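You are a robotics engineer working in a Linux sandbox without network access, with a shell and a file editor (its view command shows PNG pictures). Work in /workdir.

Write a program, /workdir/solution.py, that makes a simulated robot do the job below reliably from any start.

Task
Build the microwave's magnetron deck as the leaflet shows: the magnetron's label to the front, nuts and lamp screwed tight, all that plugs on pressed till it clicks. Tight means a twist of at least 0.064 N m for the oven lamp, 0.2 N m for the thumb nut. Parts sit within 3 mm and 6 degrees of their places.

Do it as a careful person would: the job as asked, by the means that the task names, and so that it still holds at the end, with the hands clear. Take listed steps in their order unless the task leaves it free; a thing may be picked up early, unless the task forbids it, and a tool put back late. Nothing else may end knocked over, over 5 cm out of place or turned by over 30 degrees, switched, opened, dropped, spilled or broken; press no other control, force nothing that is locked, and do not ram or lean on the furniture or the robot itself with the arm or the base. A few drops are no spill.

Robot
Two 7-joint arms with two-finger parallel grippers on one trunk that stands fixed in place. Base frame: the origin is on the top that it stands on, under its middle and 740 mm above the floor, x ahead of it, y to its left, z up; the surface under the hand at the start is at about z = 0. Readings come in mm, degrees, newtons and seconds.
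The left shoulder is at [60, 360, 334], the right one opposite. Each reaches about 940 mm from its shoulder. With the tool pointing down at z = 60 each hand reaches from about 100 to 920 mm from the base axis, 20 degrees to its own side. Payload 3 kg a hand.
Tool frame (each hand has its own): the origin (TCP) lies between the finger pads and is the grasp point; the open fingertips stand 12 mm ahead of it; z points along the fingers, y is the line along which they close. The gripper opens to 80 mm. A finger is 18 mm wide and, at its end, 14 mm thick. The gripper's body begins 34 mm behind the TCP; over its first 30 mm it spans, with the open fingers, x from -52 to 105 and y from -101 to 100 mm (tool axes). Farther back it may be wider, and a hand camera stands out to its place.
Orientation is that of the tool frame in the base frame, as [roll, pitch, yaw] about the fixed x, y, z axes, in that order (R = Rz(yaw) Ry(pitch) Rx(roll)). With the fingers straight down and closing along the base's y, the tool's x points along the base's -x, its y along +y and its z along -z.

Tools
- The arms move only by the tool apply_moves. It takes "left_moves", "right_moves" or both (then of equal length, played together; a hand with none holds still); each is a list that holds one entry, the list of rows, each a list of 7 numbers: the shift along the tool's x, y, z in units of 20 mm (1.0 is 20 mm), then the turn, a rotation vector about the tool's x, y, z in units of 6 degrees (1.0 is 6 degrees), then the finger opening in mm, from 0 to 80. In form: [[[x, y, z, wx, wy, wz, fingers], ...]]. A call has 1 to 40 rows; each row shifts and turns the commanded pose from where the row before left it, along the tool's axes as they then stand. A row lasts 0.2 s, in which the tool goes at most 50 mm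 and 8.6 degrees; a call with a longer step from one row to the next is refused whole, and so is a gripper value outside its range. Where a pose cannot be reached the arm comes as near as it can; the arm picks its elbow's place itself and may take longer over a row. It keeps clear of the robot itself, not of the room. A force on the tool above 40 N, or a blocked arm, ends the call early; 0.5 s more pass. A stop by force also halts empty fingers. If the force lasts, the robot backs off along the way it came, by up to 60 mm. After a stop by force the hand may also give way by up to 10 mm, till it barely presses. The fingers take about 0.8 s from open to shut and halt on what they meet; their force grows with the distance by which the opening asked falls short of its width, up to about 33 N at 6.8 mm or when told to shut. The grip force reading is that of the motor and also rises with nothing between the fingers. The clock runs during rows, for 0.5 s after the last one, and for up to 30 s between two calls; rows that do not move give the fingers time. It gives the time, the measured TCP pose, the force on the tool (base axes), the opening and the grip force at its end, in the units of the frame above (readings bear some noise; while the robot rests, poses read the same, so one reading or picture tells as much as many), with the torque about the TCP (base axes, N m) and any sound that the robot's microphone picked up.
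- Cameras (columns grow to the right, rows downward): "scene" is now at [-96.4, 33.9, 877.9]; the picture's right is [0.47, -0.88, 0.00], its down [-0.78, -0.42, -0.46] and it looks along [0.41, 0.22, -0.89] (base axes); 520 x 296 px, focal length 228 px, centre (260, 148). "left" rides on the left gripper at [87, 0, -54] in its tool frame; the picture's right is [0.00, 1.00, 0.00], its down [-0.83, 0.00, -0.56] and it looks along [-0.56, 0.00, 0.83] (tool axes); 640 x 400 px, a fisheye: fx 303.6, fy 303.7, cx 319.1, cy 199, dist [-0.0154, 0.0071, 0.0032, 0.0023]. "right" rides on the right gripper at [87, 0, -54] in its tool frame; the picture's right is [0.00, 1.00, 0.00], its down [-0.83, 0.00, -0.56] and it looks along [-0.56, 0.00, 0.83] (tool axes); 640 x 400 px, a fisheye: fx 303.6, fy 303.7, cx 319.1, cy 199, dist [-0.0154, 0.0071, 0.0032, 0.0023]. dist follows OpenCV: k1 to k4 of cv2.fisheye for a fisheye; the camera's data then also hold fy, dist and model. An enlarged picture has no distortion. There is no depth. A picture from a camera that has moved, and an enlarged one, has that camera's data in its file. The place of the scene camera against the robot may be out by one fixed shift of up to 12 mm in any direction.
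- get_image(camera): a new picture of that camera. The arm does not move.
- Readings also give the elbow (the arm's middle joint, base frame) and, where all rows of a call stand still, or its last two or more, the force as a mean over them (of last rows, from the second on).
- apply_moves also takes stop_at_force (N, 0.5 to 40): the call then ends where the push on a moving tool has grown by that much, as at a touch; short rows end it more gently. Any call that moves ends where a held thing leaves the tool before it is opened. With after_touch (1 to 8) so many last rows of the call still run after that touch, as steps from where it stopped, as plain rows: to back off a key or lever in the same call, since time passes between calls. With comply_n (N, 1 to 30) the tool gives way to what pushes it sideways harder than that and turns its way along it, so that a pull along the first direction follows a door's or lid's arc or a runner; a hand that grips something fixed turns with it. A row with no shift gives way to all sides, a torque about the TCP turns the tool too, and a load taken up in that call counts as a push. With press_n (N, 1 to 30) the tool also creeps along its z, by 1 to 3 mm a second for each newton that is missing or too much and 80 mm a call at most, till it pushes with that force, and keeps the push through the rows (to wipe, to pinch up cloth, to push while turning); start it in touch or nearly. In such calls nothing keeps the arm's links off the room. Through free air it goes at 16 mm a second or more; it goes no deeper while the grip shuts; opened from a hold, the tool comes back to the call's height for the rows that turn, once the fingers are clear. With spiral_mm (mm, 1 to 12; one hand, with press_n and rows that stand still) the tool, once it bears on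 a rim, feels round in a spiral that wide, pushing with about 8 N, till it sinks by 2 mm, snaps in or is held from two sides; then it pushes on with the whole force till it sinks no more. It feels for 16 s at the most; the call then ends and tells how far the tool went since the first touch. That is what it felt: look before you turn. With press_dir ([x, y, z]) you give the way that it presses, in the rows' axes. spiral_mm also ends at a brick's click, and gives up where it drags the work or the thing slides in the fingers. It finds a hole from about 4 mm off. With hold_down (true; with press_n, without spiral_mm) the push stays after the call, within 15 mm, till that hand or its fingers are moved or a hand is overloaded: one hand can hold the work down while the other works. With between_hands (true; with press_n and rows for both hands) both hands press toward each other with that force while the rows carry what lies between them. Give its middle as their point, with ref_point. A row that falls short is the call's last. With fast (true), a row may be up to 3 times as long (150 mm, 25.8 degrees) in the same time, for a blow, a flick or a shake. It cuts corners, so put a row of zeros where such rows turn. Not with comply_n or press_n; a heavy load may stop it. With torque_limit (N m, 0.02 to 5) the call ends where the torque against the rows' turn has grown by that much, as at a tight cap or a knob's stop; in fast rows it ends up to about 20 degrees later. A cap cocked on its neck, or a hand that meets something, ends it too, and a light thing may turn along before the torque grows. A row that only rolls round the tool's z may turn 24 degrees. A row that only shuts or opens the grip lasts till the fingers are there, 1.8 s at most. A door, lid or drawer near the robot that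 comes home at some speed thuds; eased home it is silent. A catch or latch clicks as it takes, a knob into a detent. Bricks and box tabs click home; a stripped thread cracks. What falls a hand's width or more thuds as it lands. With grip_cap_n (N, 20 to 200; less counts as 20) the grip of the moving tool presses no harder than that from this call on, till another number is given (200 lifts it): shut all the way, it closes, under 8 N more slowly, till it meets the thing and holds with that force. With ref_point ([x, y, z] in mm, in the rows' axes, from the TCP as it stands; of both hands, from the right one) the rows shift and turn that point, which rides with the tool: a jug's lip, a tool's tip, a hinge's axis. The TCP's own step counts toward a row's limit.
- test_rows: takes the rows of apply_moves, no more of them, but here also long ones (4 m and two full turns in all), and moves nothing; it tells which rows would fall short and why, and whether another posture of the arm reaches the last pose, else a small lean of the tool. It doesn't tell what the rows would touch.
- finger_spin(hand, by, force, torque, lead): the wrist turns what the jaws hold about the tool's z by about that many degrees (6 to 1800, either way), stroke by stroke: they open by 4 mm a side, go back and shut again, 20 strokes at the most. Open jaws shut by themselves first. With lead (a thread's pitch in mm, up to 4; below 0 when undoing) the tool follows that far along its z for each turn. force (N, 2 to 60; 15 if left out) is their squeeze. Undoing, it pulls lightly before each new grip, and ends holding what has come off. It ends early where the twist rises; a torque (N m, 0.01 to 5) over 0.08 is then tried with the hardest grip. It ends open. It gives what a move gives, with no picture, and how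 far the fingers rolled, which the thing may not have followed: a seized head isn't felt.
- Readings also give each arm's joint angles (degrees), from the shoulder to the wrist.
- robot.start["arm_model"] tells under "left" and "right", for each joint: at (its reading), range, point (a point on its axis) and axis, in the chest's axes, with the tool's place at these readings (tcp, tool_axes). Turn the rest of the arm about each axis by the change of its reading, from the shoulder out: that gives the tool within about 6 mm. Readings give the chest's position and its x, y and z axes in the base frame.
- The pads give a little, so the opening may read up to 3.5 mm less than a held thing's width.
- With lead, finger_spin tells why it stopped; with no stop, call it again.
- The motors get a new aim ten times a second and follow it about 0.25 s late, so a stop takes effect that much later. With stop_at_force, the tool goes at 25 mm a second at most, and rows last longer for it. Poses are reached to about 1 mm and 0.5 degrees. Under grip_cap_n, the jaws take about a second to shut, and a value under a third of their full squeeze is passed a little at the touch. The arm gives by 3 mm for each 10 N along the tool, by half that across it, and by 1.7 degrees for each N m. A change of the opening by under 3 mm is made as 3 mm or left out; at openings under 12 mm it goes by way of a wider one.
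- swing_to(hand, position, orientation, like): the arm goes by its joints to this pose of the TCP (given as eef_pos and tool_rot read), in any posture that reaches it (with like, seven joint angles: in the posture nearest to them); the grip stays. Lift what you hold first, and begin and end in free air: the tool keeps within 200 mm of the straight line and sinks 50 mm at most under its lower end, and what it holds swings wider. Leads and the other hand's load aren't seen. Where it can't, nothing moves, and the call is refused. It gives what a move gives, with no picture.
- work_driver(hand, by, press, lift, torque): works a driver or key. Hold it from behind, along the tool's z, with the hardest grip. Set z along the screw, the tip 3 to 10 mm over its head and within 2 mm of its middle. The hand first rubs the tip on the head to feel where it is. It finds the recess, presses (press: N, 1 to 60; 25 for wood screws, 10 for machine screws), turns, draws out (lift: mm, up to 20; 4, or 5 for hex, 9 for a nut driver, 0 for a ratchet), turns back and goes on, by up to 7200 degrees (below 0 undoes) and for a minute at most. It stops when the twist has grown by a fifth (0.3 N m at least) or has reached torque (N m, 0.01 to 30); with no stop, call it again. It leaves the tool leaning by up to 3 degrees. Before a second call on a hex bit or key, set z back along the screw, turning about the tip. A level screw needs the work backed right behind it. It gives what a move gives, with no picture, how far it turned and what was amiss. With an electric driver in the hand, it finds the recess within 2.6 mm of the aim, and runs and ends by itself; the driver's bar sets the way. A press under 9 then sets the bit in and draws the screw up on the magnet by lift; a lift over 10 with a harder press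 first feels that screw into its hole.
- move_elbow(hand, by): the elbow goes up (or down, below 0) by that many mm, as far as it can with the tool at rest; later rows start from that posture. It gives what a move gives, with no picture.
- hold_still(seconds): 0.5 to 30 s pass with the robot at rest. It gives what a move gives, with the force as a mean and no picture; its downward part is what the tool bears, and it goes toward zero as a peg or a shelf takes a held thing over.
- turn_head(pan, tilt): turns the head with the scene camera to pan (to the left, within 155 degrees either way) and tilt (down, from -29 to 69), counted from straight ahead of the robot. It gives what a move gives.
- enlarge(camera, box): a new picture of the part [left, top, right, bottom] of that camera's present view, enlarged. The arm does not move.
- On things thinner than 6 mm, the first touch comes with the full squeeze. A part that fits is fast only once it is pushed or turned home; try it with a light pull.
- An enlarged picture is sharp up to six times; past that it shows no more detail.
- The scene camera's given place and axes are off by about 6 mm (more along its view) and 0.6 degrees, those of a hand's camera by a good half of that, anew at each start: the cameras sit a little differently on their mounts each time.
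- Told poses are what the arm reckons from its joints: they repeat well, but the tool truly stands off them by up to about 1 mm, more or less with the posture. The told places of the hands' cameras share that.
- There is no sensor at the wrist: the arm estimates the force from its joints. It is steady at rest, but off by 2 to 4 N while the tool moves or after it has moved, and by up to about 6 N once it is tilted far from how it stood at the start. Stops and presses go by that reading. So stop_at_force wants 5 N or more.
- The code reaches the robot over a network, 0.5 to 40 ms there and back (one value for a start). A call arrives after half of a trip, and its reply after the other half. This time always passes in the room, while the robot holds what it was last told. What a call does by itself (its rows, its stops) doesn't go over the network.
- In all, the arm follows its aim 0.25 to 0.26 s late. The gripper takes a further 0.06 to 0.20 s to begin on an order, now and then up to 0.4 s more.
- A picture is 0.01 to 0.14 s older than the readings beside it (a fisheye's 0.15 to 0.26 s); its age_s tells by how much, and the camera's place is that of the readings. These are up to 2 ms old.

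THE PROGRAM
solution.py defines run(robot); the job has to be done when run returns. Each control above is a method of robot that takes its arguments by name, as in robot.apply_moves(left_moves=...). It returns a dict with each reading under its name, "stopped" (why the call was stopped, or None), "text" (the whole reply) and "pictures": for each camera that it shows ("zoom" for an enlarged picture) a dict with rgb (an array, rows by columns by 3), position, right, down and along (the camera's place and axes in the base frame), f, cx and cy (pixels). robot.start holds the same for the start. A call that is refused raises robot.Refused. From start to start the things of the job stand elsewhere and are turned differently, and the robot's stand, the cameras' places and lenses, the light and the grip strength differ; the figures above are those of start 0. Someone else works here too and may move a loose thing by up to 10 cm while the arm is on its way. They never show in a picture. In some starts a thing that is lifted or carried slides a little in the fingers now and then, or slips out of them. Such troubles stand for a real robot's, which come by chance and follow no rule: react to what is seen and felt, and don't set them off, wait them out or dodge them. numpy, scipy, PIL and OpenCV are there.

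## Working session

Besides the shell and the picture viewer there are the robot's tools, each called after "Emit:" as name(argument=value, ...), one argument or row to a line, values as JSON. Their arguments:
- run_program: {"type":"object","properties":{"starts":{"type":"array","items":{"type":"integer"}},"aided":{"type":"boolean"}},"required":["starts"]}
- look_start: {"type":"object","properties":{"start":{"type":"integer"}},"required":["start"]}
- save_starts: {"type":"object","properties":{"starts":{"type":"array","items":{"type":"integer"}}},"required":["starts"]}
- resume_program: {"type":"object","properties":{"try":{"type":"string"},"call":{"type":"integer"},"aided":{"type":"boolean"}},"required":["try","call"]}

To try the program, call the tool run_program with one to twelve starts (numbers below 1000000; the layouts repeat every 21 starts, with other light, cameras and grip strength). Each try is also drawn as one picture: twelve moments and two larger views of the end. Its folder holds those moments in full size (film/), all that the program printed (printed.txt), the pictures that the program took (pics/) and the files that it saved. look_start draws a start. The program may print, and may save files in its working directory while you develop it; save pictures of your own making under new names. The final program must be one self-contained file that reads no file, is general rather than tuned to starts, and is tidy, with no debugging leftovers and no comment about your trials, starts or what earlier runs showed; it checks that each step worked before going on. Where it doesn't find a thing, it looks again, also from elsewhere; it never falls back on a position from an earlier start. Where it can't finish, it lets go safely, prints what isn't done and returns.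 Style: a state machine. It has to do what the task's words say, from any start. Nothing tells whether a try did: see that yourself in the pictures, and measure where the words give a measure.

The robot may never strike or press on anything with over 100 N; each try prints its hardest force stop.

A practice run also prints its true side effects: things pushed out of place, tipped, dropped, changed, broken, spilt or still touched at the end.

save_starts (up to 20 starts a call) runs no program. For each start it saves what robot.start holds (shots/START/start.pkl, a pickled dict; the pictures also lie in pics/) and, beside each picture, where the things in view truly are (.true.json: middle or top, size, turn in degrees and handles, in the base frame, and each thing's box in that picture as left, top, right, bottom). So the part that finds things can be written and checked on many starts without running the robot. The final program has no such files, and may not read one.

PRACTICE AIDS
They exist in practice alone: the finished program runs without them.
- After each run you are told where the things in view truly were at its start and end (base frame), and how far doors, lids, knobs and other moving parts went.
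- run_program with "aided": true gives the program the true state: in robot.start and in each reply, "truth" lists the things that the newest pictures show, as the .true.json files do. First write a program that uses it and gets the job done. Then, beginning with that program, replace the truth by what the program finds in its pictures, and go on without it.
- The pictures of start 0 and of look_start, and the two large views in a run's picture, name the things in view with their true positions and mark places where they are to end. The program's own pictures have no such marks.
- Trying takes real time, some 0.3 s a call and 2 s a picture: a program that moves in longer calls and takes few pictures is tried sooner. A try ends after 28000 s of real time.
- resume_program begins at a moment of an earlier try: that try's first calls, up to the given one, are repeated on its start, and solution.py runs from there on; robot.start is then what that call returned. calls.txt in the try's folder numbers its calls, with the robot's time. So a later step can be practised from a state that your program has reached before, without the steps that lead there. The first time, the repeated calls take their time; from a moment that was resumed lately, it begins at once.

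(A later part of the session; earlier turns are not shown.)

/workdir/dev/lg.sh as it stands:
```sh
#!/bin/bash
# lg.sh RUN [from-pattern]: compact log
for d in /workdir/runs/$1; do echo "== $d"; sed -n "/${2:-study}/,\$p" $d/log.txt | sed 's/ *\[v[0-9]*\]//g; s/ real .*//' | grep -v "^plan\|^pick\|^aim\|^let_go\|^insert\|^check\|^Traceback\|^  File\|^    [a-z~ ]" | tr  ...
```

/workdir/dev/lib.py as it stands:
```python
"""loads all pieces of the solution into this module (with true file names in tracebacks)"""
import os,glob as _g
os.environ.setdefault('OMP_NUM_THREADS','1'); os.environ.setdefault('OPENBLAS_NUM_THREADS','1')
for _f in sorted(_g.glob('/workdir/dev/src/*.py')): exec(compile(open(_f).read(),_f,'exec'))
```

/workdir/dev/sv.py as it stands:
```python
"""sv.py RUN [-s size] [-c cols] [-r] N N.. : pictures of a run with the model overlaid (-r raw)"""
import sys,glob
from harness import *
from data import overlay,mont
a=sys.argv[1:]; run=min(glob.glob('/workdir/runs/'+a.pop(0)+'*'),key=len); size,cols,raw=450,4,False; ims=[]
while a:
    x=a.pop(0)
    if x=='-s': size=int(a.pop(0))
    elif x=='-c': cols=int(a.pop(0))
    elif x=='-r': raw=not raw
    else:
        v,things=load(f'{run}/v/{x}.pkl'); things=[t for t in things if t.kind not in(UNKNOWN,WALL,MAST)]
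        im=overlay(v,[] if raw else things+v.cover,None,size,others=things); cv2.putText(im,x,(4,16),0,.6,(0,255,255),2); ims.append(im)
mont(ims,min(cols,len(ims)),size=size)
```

Emit:
run_program(
  starts=[13,5,4],
  aided=true,
)

```text
start 13: the program ran to its end; ended at 445 s after 280 calls; force stops 0; side effects: none; picture: runs/016_start13/film.png
truly, at the start (base frame, mm): magnetron deck middle [315.0, 56.0, 30.0], turned -91.0 degrees; mesh gasket middle [478.0, 170.0, 19.0], turned -90.0 degrees; magnetron middle [318.0, 344.0, 65.0], turned -85.0 degrees; fan motor middle [606.0, -269.0, 27.0], turned -167.0 degrees; air duct middle [437.0, 543.0, 50.0], turned -108.0 degrees; rubber grommet middle [415.0, -388.0, 6.0], turned -75.0 degrees; rubber grommet middle [517.0, -385.0, 6.0], turned 84.0 degrees; thumb nut middle [245.0, -292.0, 16.0], turned -106.0 degrees; thumb nut middle [230.0, -346.0, 16.0], turned -106.0 degrees; thumb nut middle [303.0, -308.0, 16.0], turned -106.0 degrees; thumb nut middle [287.0, -362.0, 16.0], turned -106.0 degrees; thermal cutout middle [571.0, 401.0, 10.0], turned -60.0 degrees; filter box lid middle [255.0, 481.0, 12.0], turned -103.0 degrees; blower wheel middle [61.0, 125.0, 14.0], turned 54.0 degrees; cartridge fuse middle [479.0, -135.0, 21.0], turned -90.0 degrees; power relay middle [401.0, -253.0, 14.0], turned 33.0 degrees
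truly, at the end (base frame, mm): magnetron deck middle [315.0, 56.0, 30.0], turned -91.0 degrees; mesh gasket middle [478.0, 170.0, 19.0], turned -90.0 degrees; magnetron middle [318.0, 344.0, 65.0], turned -85.0 degrees; fan motor middle [606.0, -269.0, 27.0], turned -167.0 degrees; air duct middle [316.0, 74.0, 62.0], turned 89.0 degrees; capacitor middle [373.0, -97.0, 56.0], turned -91.0 degrees; rubber grommet middle [415.0, -388.0, 6.0], turned -75.0 degrees; rubber grommet middle [517.0, -385.0, 6.0], turned 84.0 degrees; thumb nut middle [303.0, -308.0, 16.0], turned -106.0 degrees; thumb nut middle [287.0, -362.0, 16.0], turned -106.0 degrees; thermal cutout middle [571.0, 401.0, 10.0], turned -60.0 degrees; filter box lid middle [255.0, 481.0, 12.0], turned -103.0 degrees; blower wheel middle [61.0, 125.0, 14.0], turned 54.0 degrees; cartridge fuse middle [246.0, -109.0, 25.0], turned -91.0 degrees; power relay middle [306.0, -109.0, 36.0], turned 89.0 degrees; terminal boot middle [464.0, -106.0, 18.0], turned -127.0 degrees

start 5: the program ran to its end; ended at 463 s after 203 calls; force stops 0; side effects: none; picture: runs/016_start5/film.png
truly, at the start (base frame, mm): magnetron deck middle [313.0, 50.0, 30.0], turned -90.0 degrees; mesh gasket middle [478.0, 170.0, 19.0], turned -90.0 degrees; magnetron middle [231.0, 391.0, 65.0], turned -118.0 degrees; fan motor middle [72.0, -180.0, 27.0], turned -49.0 degrees; air duct middle [309.0, 577.0, 50.0], turned -31.0 degrees; capacitor middle [448.0, -417.0, 45.0], turned 23.0 degrees; thumb nut middle [244.0, -322.0, 16.0], turned -85.0 degrees; thumb nut middle [249.0, -378.0, 16.0], turned -85.0 degrees; thumb nut middle [308.0, -326.0, 16.0], turned 113.0 degrees; thumb nut middle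 [309.0, -372.0, 16.0], turned -85.0 degrees; thermal cutout middle [432.0, 289.0, 14.0], turned -178.0 degrees; filter box lid middle [579.0, 406.0, 12.0], turned -39.0 degrees; blower wheel middle [129.0, 125.0, 14.0], turned -13.0 degrees; cartridge fuse middle [471.0, -139.0, 21.0], turned -92.0 degrees; power relay middle [467.0, -25.0, 18.0], turned 109.0 degrees; terminal boot middle [401.0, -239.0, 10.0], turned 111.0 degrees
truly, at the end (base frame, mm): magnetron deck middle [313.0, 50.0, 30.0], turned -90.0 degrees; mesh gasket middle [478.0, 170.0, 19.0], turned -90.0 degrees; magnetron middle [231.0, 391.0, 65.0], turned -118.0 degrees; fan motor middle [72.0, -180.0, 27.0], turned -49.0 degrees; air duct middle [309.0, 577.0, 50.0], turned -31.0 degrees; capacitor middle [448.0, -417.0, 45.0], turned 23.0 degrees; thumb nut middle [244.0, -322.0, 16.0], turned -85.0 degrees; thumb nut middle [249.0, -378.0, 16.0], turned -85.0 degrees; thumb nut middle [308.0, -326.0, 16.0], turned 113.0 degrees; thumb nut middle [309.0, -372.0, 16.0], turned -85.0 degrees; thermal cutout middle [432.0, 289.0, 14.0], turned -178.0 degrees; filter box lid middle [579.0, 406.0, 12.0], turned -39.0 degrees; cartridge fuse middle [471.0, -139.0, 21.0], turned -92.0 degrees; power relay middle [467.0, -25.0, 18.0], turned 109.0 degrees; terminal boot middle [401.0, -239.0, 10.0], turned 111.0 degrees; oven lamp middle [263.0, 240.0, 43.0], turned -76.0 degrees

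start 4: the program ran to its end; ended at 164 s after 97 calls; force stops 0; side effects: none; picture: runs/016_start4/film.png
truly, at the start (base frame, mm): magnetron deck middle [292.0, 135.0, 30.0], turned -91.0 degrees; mesh gasket middle [478.0, 270.0, 19.0], turned -90.0 degrees; magnetron middle [330.0, 452.0, 65.0], turned -105.0 degrees; fan motor middle [316.0, -138.0, 27.0], turned -89.0 degrees; air duct middle [532.0, 591.0, 50.0], turned -57.0 degrees; capacitor middle [398.0, -349.0, 45.0], turned -47.0 degrees; thumb nut middle [315.0, -210.0, 16.0], turned -92.0 degrees; thumb nut middle [313.0, -266.0, 16.0], turned -92.0 degrees; thumb nut middle [364.0, -205.0, 16.0], turned 11.0 degrees; thumb nut middle [373.0, -268.0, 16.0], turned -92.0 degrees; thermal cutout middle [465.0, 80.0, 10.0], turned -113.0 degrees; filter box lid middle [238.0, 583.0, 12.0], turned 180.0 degrees; blower wheel middle [42.0, 531.0, 14.0], turned 22.0 degrees; cartridge fuse middle [464.0, -48.0, 21.0], turned -92.0 degrees; power relay middle [652.0, -196.0, 14.0], turned -3.0 degrees; terminal boot middle [124.0, -92.0, 10.0], turned 96.0 degrees
truly, at the end (base frame, mm): magnetron deck middle [292.0, 135.0, 30.0], turned -91.0 degrees; mesh gasket middle [478.0, 270.0, 19.0], turned -90.0 degrees; magnetron middle [330.0, 452.0, 65.0], turned -105.0 degrees; fan motor middle [316.0, -138.0, 27.0], turned -89.0 degrees; air duct middle [532.0, 591.0, 50.0], turned -57.0 degrees; capacitor middle [396.0, -347.0, 45.0], turned -50.0 degrees; thumb nut middle [364.0, -205.0, 16.0], turned 11.0 degrees; thumb nut middle [373.0, -268.0, 16.0], turned -92.0 degrees; thermal cutout middle [465.0, 80.0, 10.0], turned -113.0 degrees; filter box lid middle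 [238.0, 583.0, 12.0], turned 180.0 degrees; cartridge fuse middle [464.0, -48.0, 21.0], turned -92.0 degrees; power relay middle [652.0, -196.0, 14.0], turned -3.0 degrees; terminal boot middle [124.0, -92.0, 10.0], turned 96.0 degrees; oven lamp middle [478.0, 470.0, 35.0], turned -90.0 degrees; parts board middle [314.0, -238.0, 7.0], turned -92.0 degrees; parts board middle [461.0, -93.0, 11.0], turned -92.0 degrees
```

```bash
cd /workdir; dev/lg.sh 016_start13 "study 0" 150; dev/lg.sh 016_start4; dev/lg.sh 016_start5 "off" 330
```

```text
== /workdir/runs/016_start13
study 0 duct t=99.40
 study 0.50 [0.8 0.3] [438. 543. 49.]
 plan 4.1 left lean 0 width 16 direct True
 track 0.55 0.48 [-0.19 0.18 -0.44] [0.5 0. ]
 track 0.54 0.48 [-0.18 0.55 -0.04] [0.6 0. ]
 gripped 15.3 of 16.0 [0.57 0.55]
 in hand 0.58 [-0.58 0.02 -0.09 0.22 0.1 0.03]
 base 0.68 [1.15 0.12 0.23] [-0.13 -0.04 0. ]
 in hand 0.67 [-0.04 0.24 -0.19 0.06 0.07 0.01]
 base 0.71 [ 1.05 -0.08 0.27] [0.01 0.1 0.05]
 off [ 0.19 -0.42 17.58] [ 0.03 0.08 -0. ]
 down to -0.2 True [-0.6 0.4 1.2] None
 pressed to -0.1 False [-7.3 5.2 21.9] None
 pressed to -0.1 False [-8. 4.9 24. ] None
 check 0.61 [ 0.3 0.4 -0.4] [ 0. -0. -0.]
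study 1 fuse t=178.70
 study 0.72 [1.5 1.9] [ 479. -135. 20.]
 plan 5.4 left lean 0 width 10 direct True
 track 0.69 0.72 [ 0.35 0.3 -0.07] [0.5 0.2]
 track 0.71 0.71 [-0.09 0.16 0.02] [0.2 0. ]
 gripped 8.8 of 10.0 [0.37 0.37]
 in hand 0.70 [ 0.22 0.05 -0.25 -0.11 -0.12 0.03]
 base 0.80 [ 0.39 -0.14 0.07] [ 0. -0.01 0.03]
 in hand 0.72 [ 0.05 -0.14 -0.24 0.24 0.28 0. ]
 base 0.79 [ 0.33 -0.09 0.13] [ 0. -0.01 0.03]
 off [-0.35 -0.06 11.78] [-0.14 -0.27 0.02]
 down to 6.4 True [ 2.1 -0.3 0.1] None
 pressed to 3.9 False [-0.7 3.9 19.6] snap
 check 0.67 [1.3 0.1 4. ] [ 0. -0.1 0.1]
study 2 capacitor t=233.80
 study 0.39 [1.3 0.9] [ 163. -456. 46.]
 plan 9.4 right lean 45 width 31.5 direct True
 track 0.53 0.39 [-0.69 0.92 -0.51] [1.3 0.2]
 track 0.54 0.41 [-0.03 0.02 0.22] [0.2 0.1]
 gripped 31.9 of 31.5 [0.62 0.3 ]
 in hand 0.40 [-0.36 -0.1 -0.56 0.04 -0.91 0.21]
 base 0.78 [ 0.6 0.65 -0.22] [ 0.06 -0.05 0.04]
 in hand 0.47 [-0.01 -0.17 -0.14 -0.16 -1.4 -0.03]
 base 0.78 [0.67 0.68 0.01] [ 0.05 -0.05 0.02]
 off [ 0.25 -0.25 25.1 ] [ 0.11 -0.11 0.2 ]
 down to 21.1 True [ 1.5 -2.4 -0.2] None
 pressed to 18.8 False [-0.8 3.1 15.8] None
 pressed to 12.8 False [-2. 12.1 23.6] None
 check 0.22 [-9.3 -4. 13.1] [-3.5 0.6 -0.2]
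study 3 boot t=306.70
 study 0.68 [1.5 0.6] [ 295. -207. 8.]
 plan 4.5 left lean 0 width 20 direct True
 track 0.67 0.65 [ 0.17 -0.26 -0.8 ] [0.9 0.3]
 track 0.77 0.67 [-0.15 0.2 0.33] [0.4 0.1]
 gripped 19.3 of 20.0 [0.61 0.26]
 in hand 0.73 [-0.83 0.11 0.39 -0.07 0.57 0.3 ]
 base 0.04 [0.5 0.02 0.02] [-0. 0.26 -0.04]
 in hand 0.78 [-0.12 0.07 -0.28 0. -0.28 -0.13]
 base 0.03 [0.5 0.01 0.04] [-0.02 0.28 -0.04]
 off [-0.1 -0.43 12.92] [-0.02 0.08 -0.2 ]
 down to -1.1 False [0.9 0.2 2.7] None
 pressed to -13.3 False [ 2.2 2.2 18.5] None
 pressed to -23.6 False [-1. 5.2 30.4] None
 check 0.00 [ 1.6 4.5 -23.2] [0.1 0.3 0.2]
study 4 relay t=374.10
 study 0.69 [1.1 0.8] [ 401. -254. 12.]
 plan 13.9 right lean -45 width 30 direct True
 track 0.74 0.67 [-0.56 1.64 0.09] [1.7 0.1]
 track 0.72 0.67 [-0.26 -0.13 -0.29] [0.4 0.1]
 gripped 29.4 of 30.0 [0.5 0.2]
 REFUSED swing_to swing_to was refused: it found no way there; nothing moved [ -28. -50. 90. 156. -120. -9. -167.] from [ -17. -26. 58. 152. -67. 15. 
 in hand 0.48 [ 0.19 0.18 -0.08 0.2 -0.85 0.31]
 base 0.47 [ 0.53 -0.26 0.81] [-0.4 0.11 0.36]
 in hand 0.67 [-1.25 0.28 -0.58 0.01 0.76 -0.2 ]
 base 0.43 [ 0.34 -0.15 0.98] [-0.31 0.08 0.52]
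 off [-0.08 -0.11 10.8 ] [ 0.19 -0.05 -0.12]
 down to 5.8 True [-0.8 1.7 2.9] None
 pressed to 0.0 False [-1. 2.6 9.3] snap
 check 0.71 [-0. -0.9 0.2] [-1.9 -0.3 0.3]
finish -1 t=444.70
end t=444.70
== /workdir/runs/016_start4
study 0 capacitor t=101.40
 study 0.40 [1. 0.5] [ 397. -349. 44.]
 plan 2.4 left lean 0 width 31.5 direct True
 track 0.53 0.39 [ 0.83 -0.12 -0.38] [0.9 0.3]
 track 0.35 0.37 [ 0.19 -0.21 -0.37] [0.5 0. ]
 gripped 31.8 of 31.5 [0.62 0.33]
 at [ 397.6 -348.1 121.4] [-1.6 -0.3 0.2]
SETBACK the hand was stopped on its way out
lib.Setback: the hand was stopped on its way out
end t=164.40
== /workdir/runs/016_start5
 off [-0.12 0.37 20.49] [0.08 0.01 0.16]
 down to 9.5 True [-0.1 -1.6 1.1] None
 pressed to 9.5 False [ 0.8 -5.4 11.5] None
 check 0.53 [ 0.8 -0.4 11. ] [-0.5 -1.2 -0. ]
<lambda> -1 t=179.40
grip 39.0 right
 track 0.71 0.70 [-1.26 0.98 0.64] [1.7 0.2]
 track 0.66 0.67 [0.01 0.17 0.02] [0.2 0.7]
 seen 0.60 height 11.66
 z 64.60 yaw -135.1 open 37.4 [-0.1 -1.7 2.2] [ 0.16 0.13 -0.05] t 196.2 ['fingers rolled: 30.0', 'strokes: 1'] ['fingers rolled', 'strokes']
 seen 0.47 height 11.51
 z 63.50 yaw -135.1 open 37.4 [-0.8 0.2 0.8] [-0.13 0.13 0.04] t 213.6 ['fingers rolled: 120.0', 'strokes: 3'] ['fingers rolled', 'strokes']
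 seen 0.51 height 10.39
 z 60.60 yaw -135.7 open 37.6 [ 1. 1.1 -0.2] [-0.19 0.21 0.04] t 243.6 ['fingers rolled: 360.0', 'strokes: 4'] ['fingers rolled', 'strokes']
 seen 0.49 height 7.72
 z 57.20 yaw -100.6 open 37.4 [-1.5 0.6 1.5] [-0.19 -0.12 0.02] t 292.1 ['fingers rolled: 556.0', 'strokes: 6', 'stopped: the twist at the wrist rose to the torque asked for'] ['fingers rolled', 'strokes']
 seen 0.15 height 8.27
 z 57.20 yaw -102.4 open 37.4 [-1.2 -0.1 1.4] [-0.12 -0.03 0.13] t 305.2 ['fingers rolled: 2.0', 'strokes: 2', 'stopped: the twist at the wrist rose to the torque asked for'] ['fingers rolled', 'strokes']
 seen 0.14 height 8.03
 z 57.20 yaw -104.9 open 37.4 [ 0.4 -0.5 1.6] [-0.1 0.14 0.22] t 318.2 ['fingers rolled: 2.0', 'strokes: 2', 'stopped: the twist at the wrist rose to the torque asked for'] ['fingers rolled', 'strokes']
 seen 0.16 height 7.93
 z 57.30 yaw -105.7 open 37.4 [ 0. -0.3 -0.2] [-0.07 -0.05 0.19] t 331.2 ['fingers rolled: 0.0', 'strokes: 2', 'stopped: the twist at the wrist rose to the torque asked for'] ['fingers rolled', 'strokes']
 seen 0.16 height 7.85
 z 57.30 yaw -110.1 open 23.6 [-1.1 0.2 0.9] [-0.09 -0.07 0.27] t 335.2 [] []
 z 57.40 yaw -114.8 open 23.6 [ 0. -1.3 -1.3] [ 0.02 -0.26 0.29] t 336.5 [] []
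 z 57.50 yaw -120.1 open 23.6 [-2.5 0.7 0.9] [-0.27 -0.22 0.36] t 337.8 [] []
 z 57.50 yaw -125.0 open 23.6 [-0.6 -0.5 0.6] [-0.15 -0.21 0.4 ] t 339.2 [] []
 z 57.60 yaw -130.0 open 23.6 [-1.9 1.9 0.9] [-0.37 -0.27 0.27] t 340.5 [] []
 z 57.60 yaw -135.0 open 23.6 [-0.6 -0.5 0.3] [-0.05 -0.06 0.19] t 341.8 [] []
 z 57.70 yaw -139.9 open 23.4 [-3.4 -0.5 2. ] [-0.13 -0.13 0.28] t 343.1 [] []
 z 57.70 yaw -145.0 open 23.4 [-2.2 0. 1.5] [-0.09 -0.24 0.29] t 344.5 [] []
 z 57.70 yaw -150.0 open 23.4 [-2.3 0.4 0.8] [-0.09 -0.13 0.19] t 345.8 [] []
 z 57.80 yaw -154.8 open 23.4 [-4.7 -1.7 0.5] [ 0.09 -0.11 0.21] t 347.1 [] []
 z 57.80 yaw -159.8 open 23.4 [-0.5 -0.2 1.2] [0.02 0.13 0.22] t 348.4 [] []
 z 57.80 yaw -164.9 open 23.4 [-0.6 -0.5 1.1] [0.01 0.1 0.15] t 349.8 [] []
 seen 0.57 height 3.15
touch 0 0 z 53.10 model 40.77 [ 0.7 -0.3 1.8]
touch 20 0 z 53.10 model 40.77 [ 0.7 -0.3 1.7]
touch -20 0 z 53.10 model 40.77 [ 0.7 -0.3 1.7]
touch -30 0 z 53.10 model 40.77 [ 0.7 -0.2 1.7]
touch 40 0 z 17.70 model 4.08 [1. 0.2 1.7]
touch 0 12 z 18.40 model 0.32 [-0.2 -1. 1.9]
touch 0 -12 z 35.60 model 20.93 [-0.2 -0.2 0.4]
touch 0 0 z 35.60 model 20.93 [-0.3 -0.2 0.4]
end t=462.60
```

```bash
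cd /workdir; tail -32 runs/016_start5/texts.txt | grep -v "| *$" | cut -c1-260 | head -8; tail -3 runs/016_start4/texts.txt | cut -c1-300; grep heard runs/016_start13/texts.txt | sed 's/{.*}//'; cd dev;  grep -o "\[v[0-9]*\]\|^study [0-9] [a-z]*" ../runs/016_start13/log.txt | tr '\n' ' ' | cut -c90-; python3 sv.py 016_start13 -s 480 -c 4 37 38 39 40 41 42 47 58 && echo ok
```

```text
384.90 apply_moves {} | left hand out of reach, approached as far as the arm can: row 1 (row 1: the arm would meet the robot's body; short by 6.0 mm and 7.0 degrees)
397.60 apply_moves {} | left hand out of reach, approached as far as the arm can: row 1 (row 1: the arm would meet the robot's body; short by 6.0 mm and 7.0 degrees)
398.40 apply_moves {} | left hand out of reach, approached as far as the arm can: row 1 (row 1: the arm would meet the robot's body; short by 6.0 mm and 7.0 degrees)
411.10 apply_moves {} | left hand out of reach, approached as far as the arm can: row 1 (row 1: the arm would meet the robot's body; short by 6.0 mm and 7.0 degrees)
411.80 apply_moves {} | left hand out of reach, approached as far as the arm can: row 1 (row 1: the arm would meet the robot's body; short by 4.0 mm and 6.0 degrees)
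424.50 apply_moves {} | left hand out of reach, approached as far as the arm can: row 1 (row 1: the arm would meet the robot's body; short by 4.0 mm and 6.0 degrees)
440.60 apply_moves {'stop_at_force': 6} | stopped in row 18 (left hand): the force on the tool changed by as much as was asked; the commanded pose now lies on the row's line, as far along as the tool got
443.40 apply_moves {} | left hand out of reach, approached as far as the arm can: row 2 (row 2: the arm would meet the robot's body; short by 0.0 mm and 5.0 degrees)
161.80 apply_moves {} | 
163.10 apply_moves {} | 
164.40 apply_moves {} | stopped in row 5 (left hand): the held thing left the tool; the commanded pose is now the measured one
226.60 apply_moves  | heard: snap
437.70 apply_moves  | heard: snap
17] [v18] [v19] [v20] [v21] [v22] [v23] [v24] [v25] [v26] study 1 fuse [v27] [v28] [v29] [v30] [v31] [v32] [v33] [v34] study 2 capacitor [v35] [v36] [v37] [v38] [v39] [v40] [v41] [v42] study 3 boot [v43] [v44] [v45] [v46] [v47] [v48] [v49] [v50] study 4 relay [v51] [v52] [v53] [v54] [v55] [v56] [v57] [v58] 
ok
```

```bash
cd /workdir; ls; ls dev dev/src runs; wc -l dev/src/*; cat solution.py
```

```text
dev
pics
runs
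shots
solution.py
start0
dev:
__pycache__
a_geom_old.py
all.sh
c_fit_old.py
calib.pkl
calib2.pkl
ck.py
colours.pkl
data.py
deck.pkl
deck2.pkl
deck3.pkl
ex.py
fake.py
fit_deck.py
fit_fing.py
fit_parts.py
fits.pkl
harness.py
kin.py
lg.sh
lib.py
meas.py
models.py
mont.py
mup.py
parts.pkl
pfit.py
refit.py
src
sv.py
t1.py
t2.py
t3.py
tcol.py
tdet.py
tplan.py
world0.pkl
world1.pkl
world2.pkl
world3.pkl
world4.pkl
world5.pkl
world6.pkl
world7.pkl
world8.pkl
world9.pkl

dev/src:
a_geom.py
b_shapes.py
c_fit.py
c_search.py
d_arm.py
e_body.py
f_plan.py
g_steps.py
h_job.py

runs:
002_start1
003_start0
004_start0
005_start0
006_start0
007_start2
007_start4
008_start2
008_start4
009_start8
010_start0
010_start1
010_start2
010_start3
010_start4
010_start5
010_start6
010_start7
010_start8
010_start9
011_start1
012_start1
013_start1
013_start13
013_start5
014_start1
014_start13
014_start2
014_start5
015_start1
015_start13
015_start2
015_start5
016_start13
016_start4
016_start5
   256 dev/src/a_geom.py
   197 dev/src/b_shapes.py
   212 dev/src/c_fit.py
   256 dev/src/c_search.py
   254 dev/src/d_arm.py
   218 dev/src/e_body.py
   200 dev/src/f_plan.py
    39 dev/src/g_steps.py
   312 dev/src/h_job.py
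  1944 total
import sys,os; sys.path.insert(0,'/workdir/dev')
import harness
from lib import *
def say(h,r): print('   z %.2f yaw %.1f open %.1f'%(h.pose[2,3],np.degrees(np.arctan2(h.pose[1,0],h.pose[0,0])),h.opening),h.force,h.torque,'t',r['time_s'],[l for l in r['text'].split('\n') if not l.startswith(('left','right','time_s','chest','head','truth'))],[k for k in r if not k.startswith(('left','right','time_s','chest','head','truth','text','pic','stop'))])
def height(j):
    b,h,p=j.body,j.hand,j.part
    v=b.picture(h,move(p.pose,p.kind.shape.corners),.3,slop=.05); f,s=refine(p,[v],j.others(p),narrowing(5,.6),(.3,.3,3),.2); print('   seen %.2f height %.2f'%(agreement(s),f.pose[2,3]-j.seat(j.step)[2,3])); p.pose=f.pose
def spin(j,step):
    b=j.body; j.step=step; p=j.part=step.part; lamp=p.kind is LAMP; j.views=[]
    site=Site(b,p,p.pose,22); c,(j.grip,(j.source,))=best_grip([site],b.hands,lambda g,h:100*(g.lean!=0)); h=j.hand=j.source.hand
    print('grip',j.grip.tool[2,3],h.side); j.approach(); height(j); t=.08 if lamp else .25; lead=2.8 if lamp else 1
    for by in (30,120,360,720,720,720,90):
        r=b.call('finger_spin',hand=h.side,by=by,force=15,torque=t,lead=lead); say(h,r); h.asked=h.opening; height(j)
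    b.open_to(h,0,grip_cap_n=20 if lamp else 200)
    for k in range(12):
        say(h,b.glide(h,h.pose@turn(Z,5),degrees=1.5))
    b.open_to(h,j.source.opening); height(j); b.back_out(h)
def touch(j):
    b=j.body; h=b.hands[0]; place=free_places(b,b.known(FUSE)[0])[0]; out=unit((place-h.arm.shoulder)*[1,1,0]); yaw=np.degrees(np.arctan2(out[1],out[0]))
    base=frame(place)@turn(Z,yaw)@DOWN; ps=h.arm.postures(shift(z=120)@base); b.travel(h,ps[np.argmin(h.arm.strain(ps))]); b.open_to(h,30)
    for lean,roll in ((0,0),(20,0),(-20,0),(-30,0),(40,0),(0,12),(0,-12),(0,0)):
        P=base@turn(Y,lean)@turn(X,roll); b.glide(h,shift(z=35)@P); b.glide(h,shift(z=5)@P,step=1,stop_at_force=6); b.stay(h,3)
        print('touch',lean,roll,'z %.2f'%h.pose[2,3],'model %.2f'%move(h.pose,gripper_corners(30))[:,2].min(),h.force); b.glide(h,shift(z=35)@P)
    b.glide(h,shift(z=150)@base)
def run(robot):
    k=int(os.getcwd().split('start')[-1])
    if k==1:
        def patch(j): j.finish=lambda: spin(j,j.steps[-1])
        return harness.drive(robot,patch=patch)
    order={13:[11,14,15,16,13],5:[17],4:[15,16,14,11,13]}[k]
    def patch(j):
        j.steps=[j.steps[i] for i in order]
        if k==5: j.finish=lambda: (spin(j,j.steps[-1]),touch(j),None)[2]
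    harness.drive(robot,patch=patch)
```

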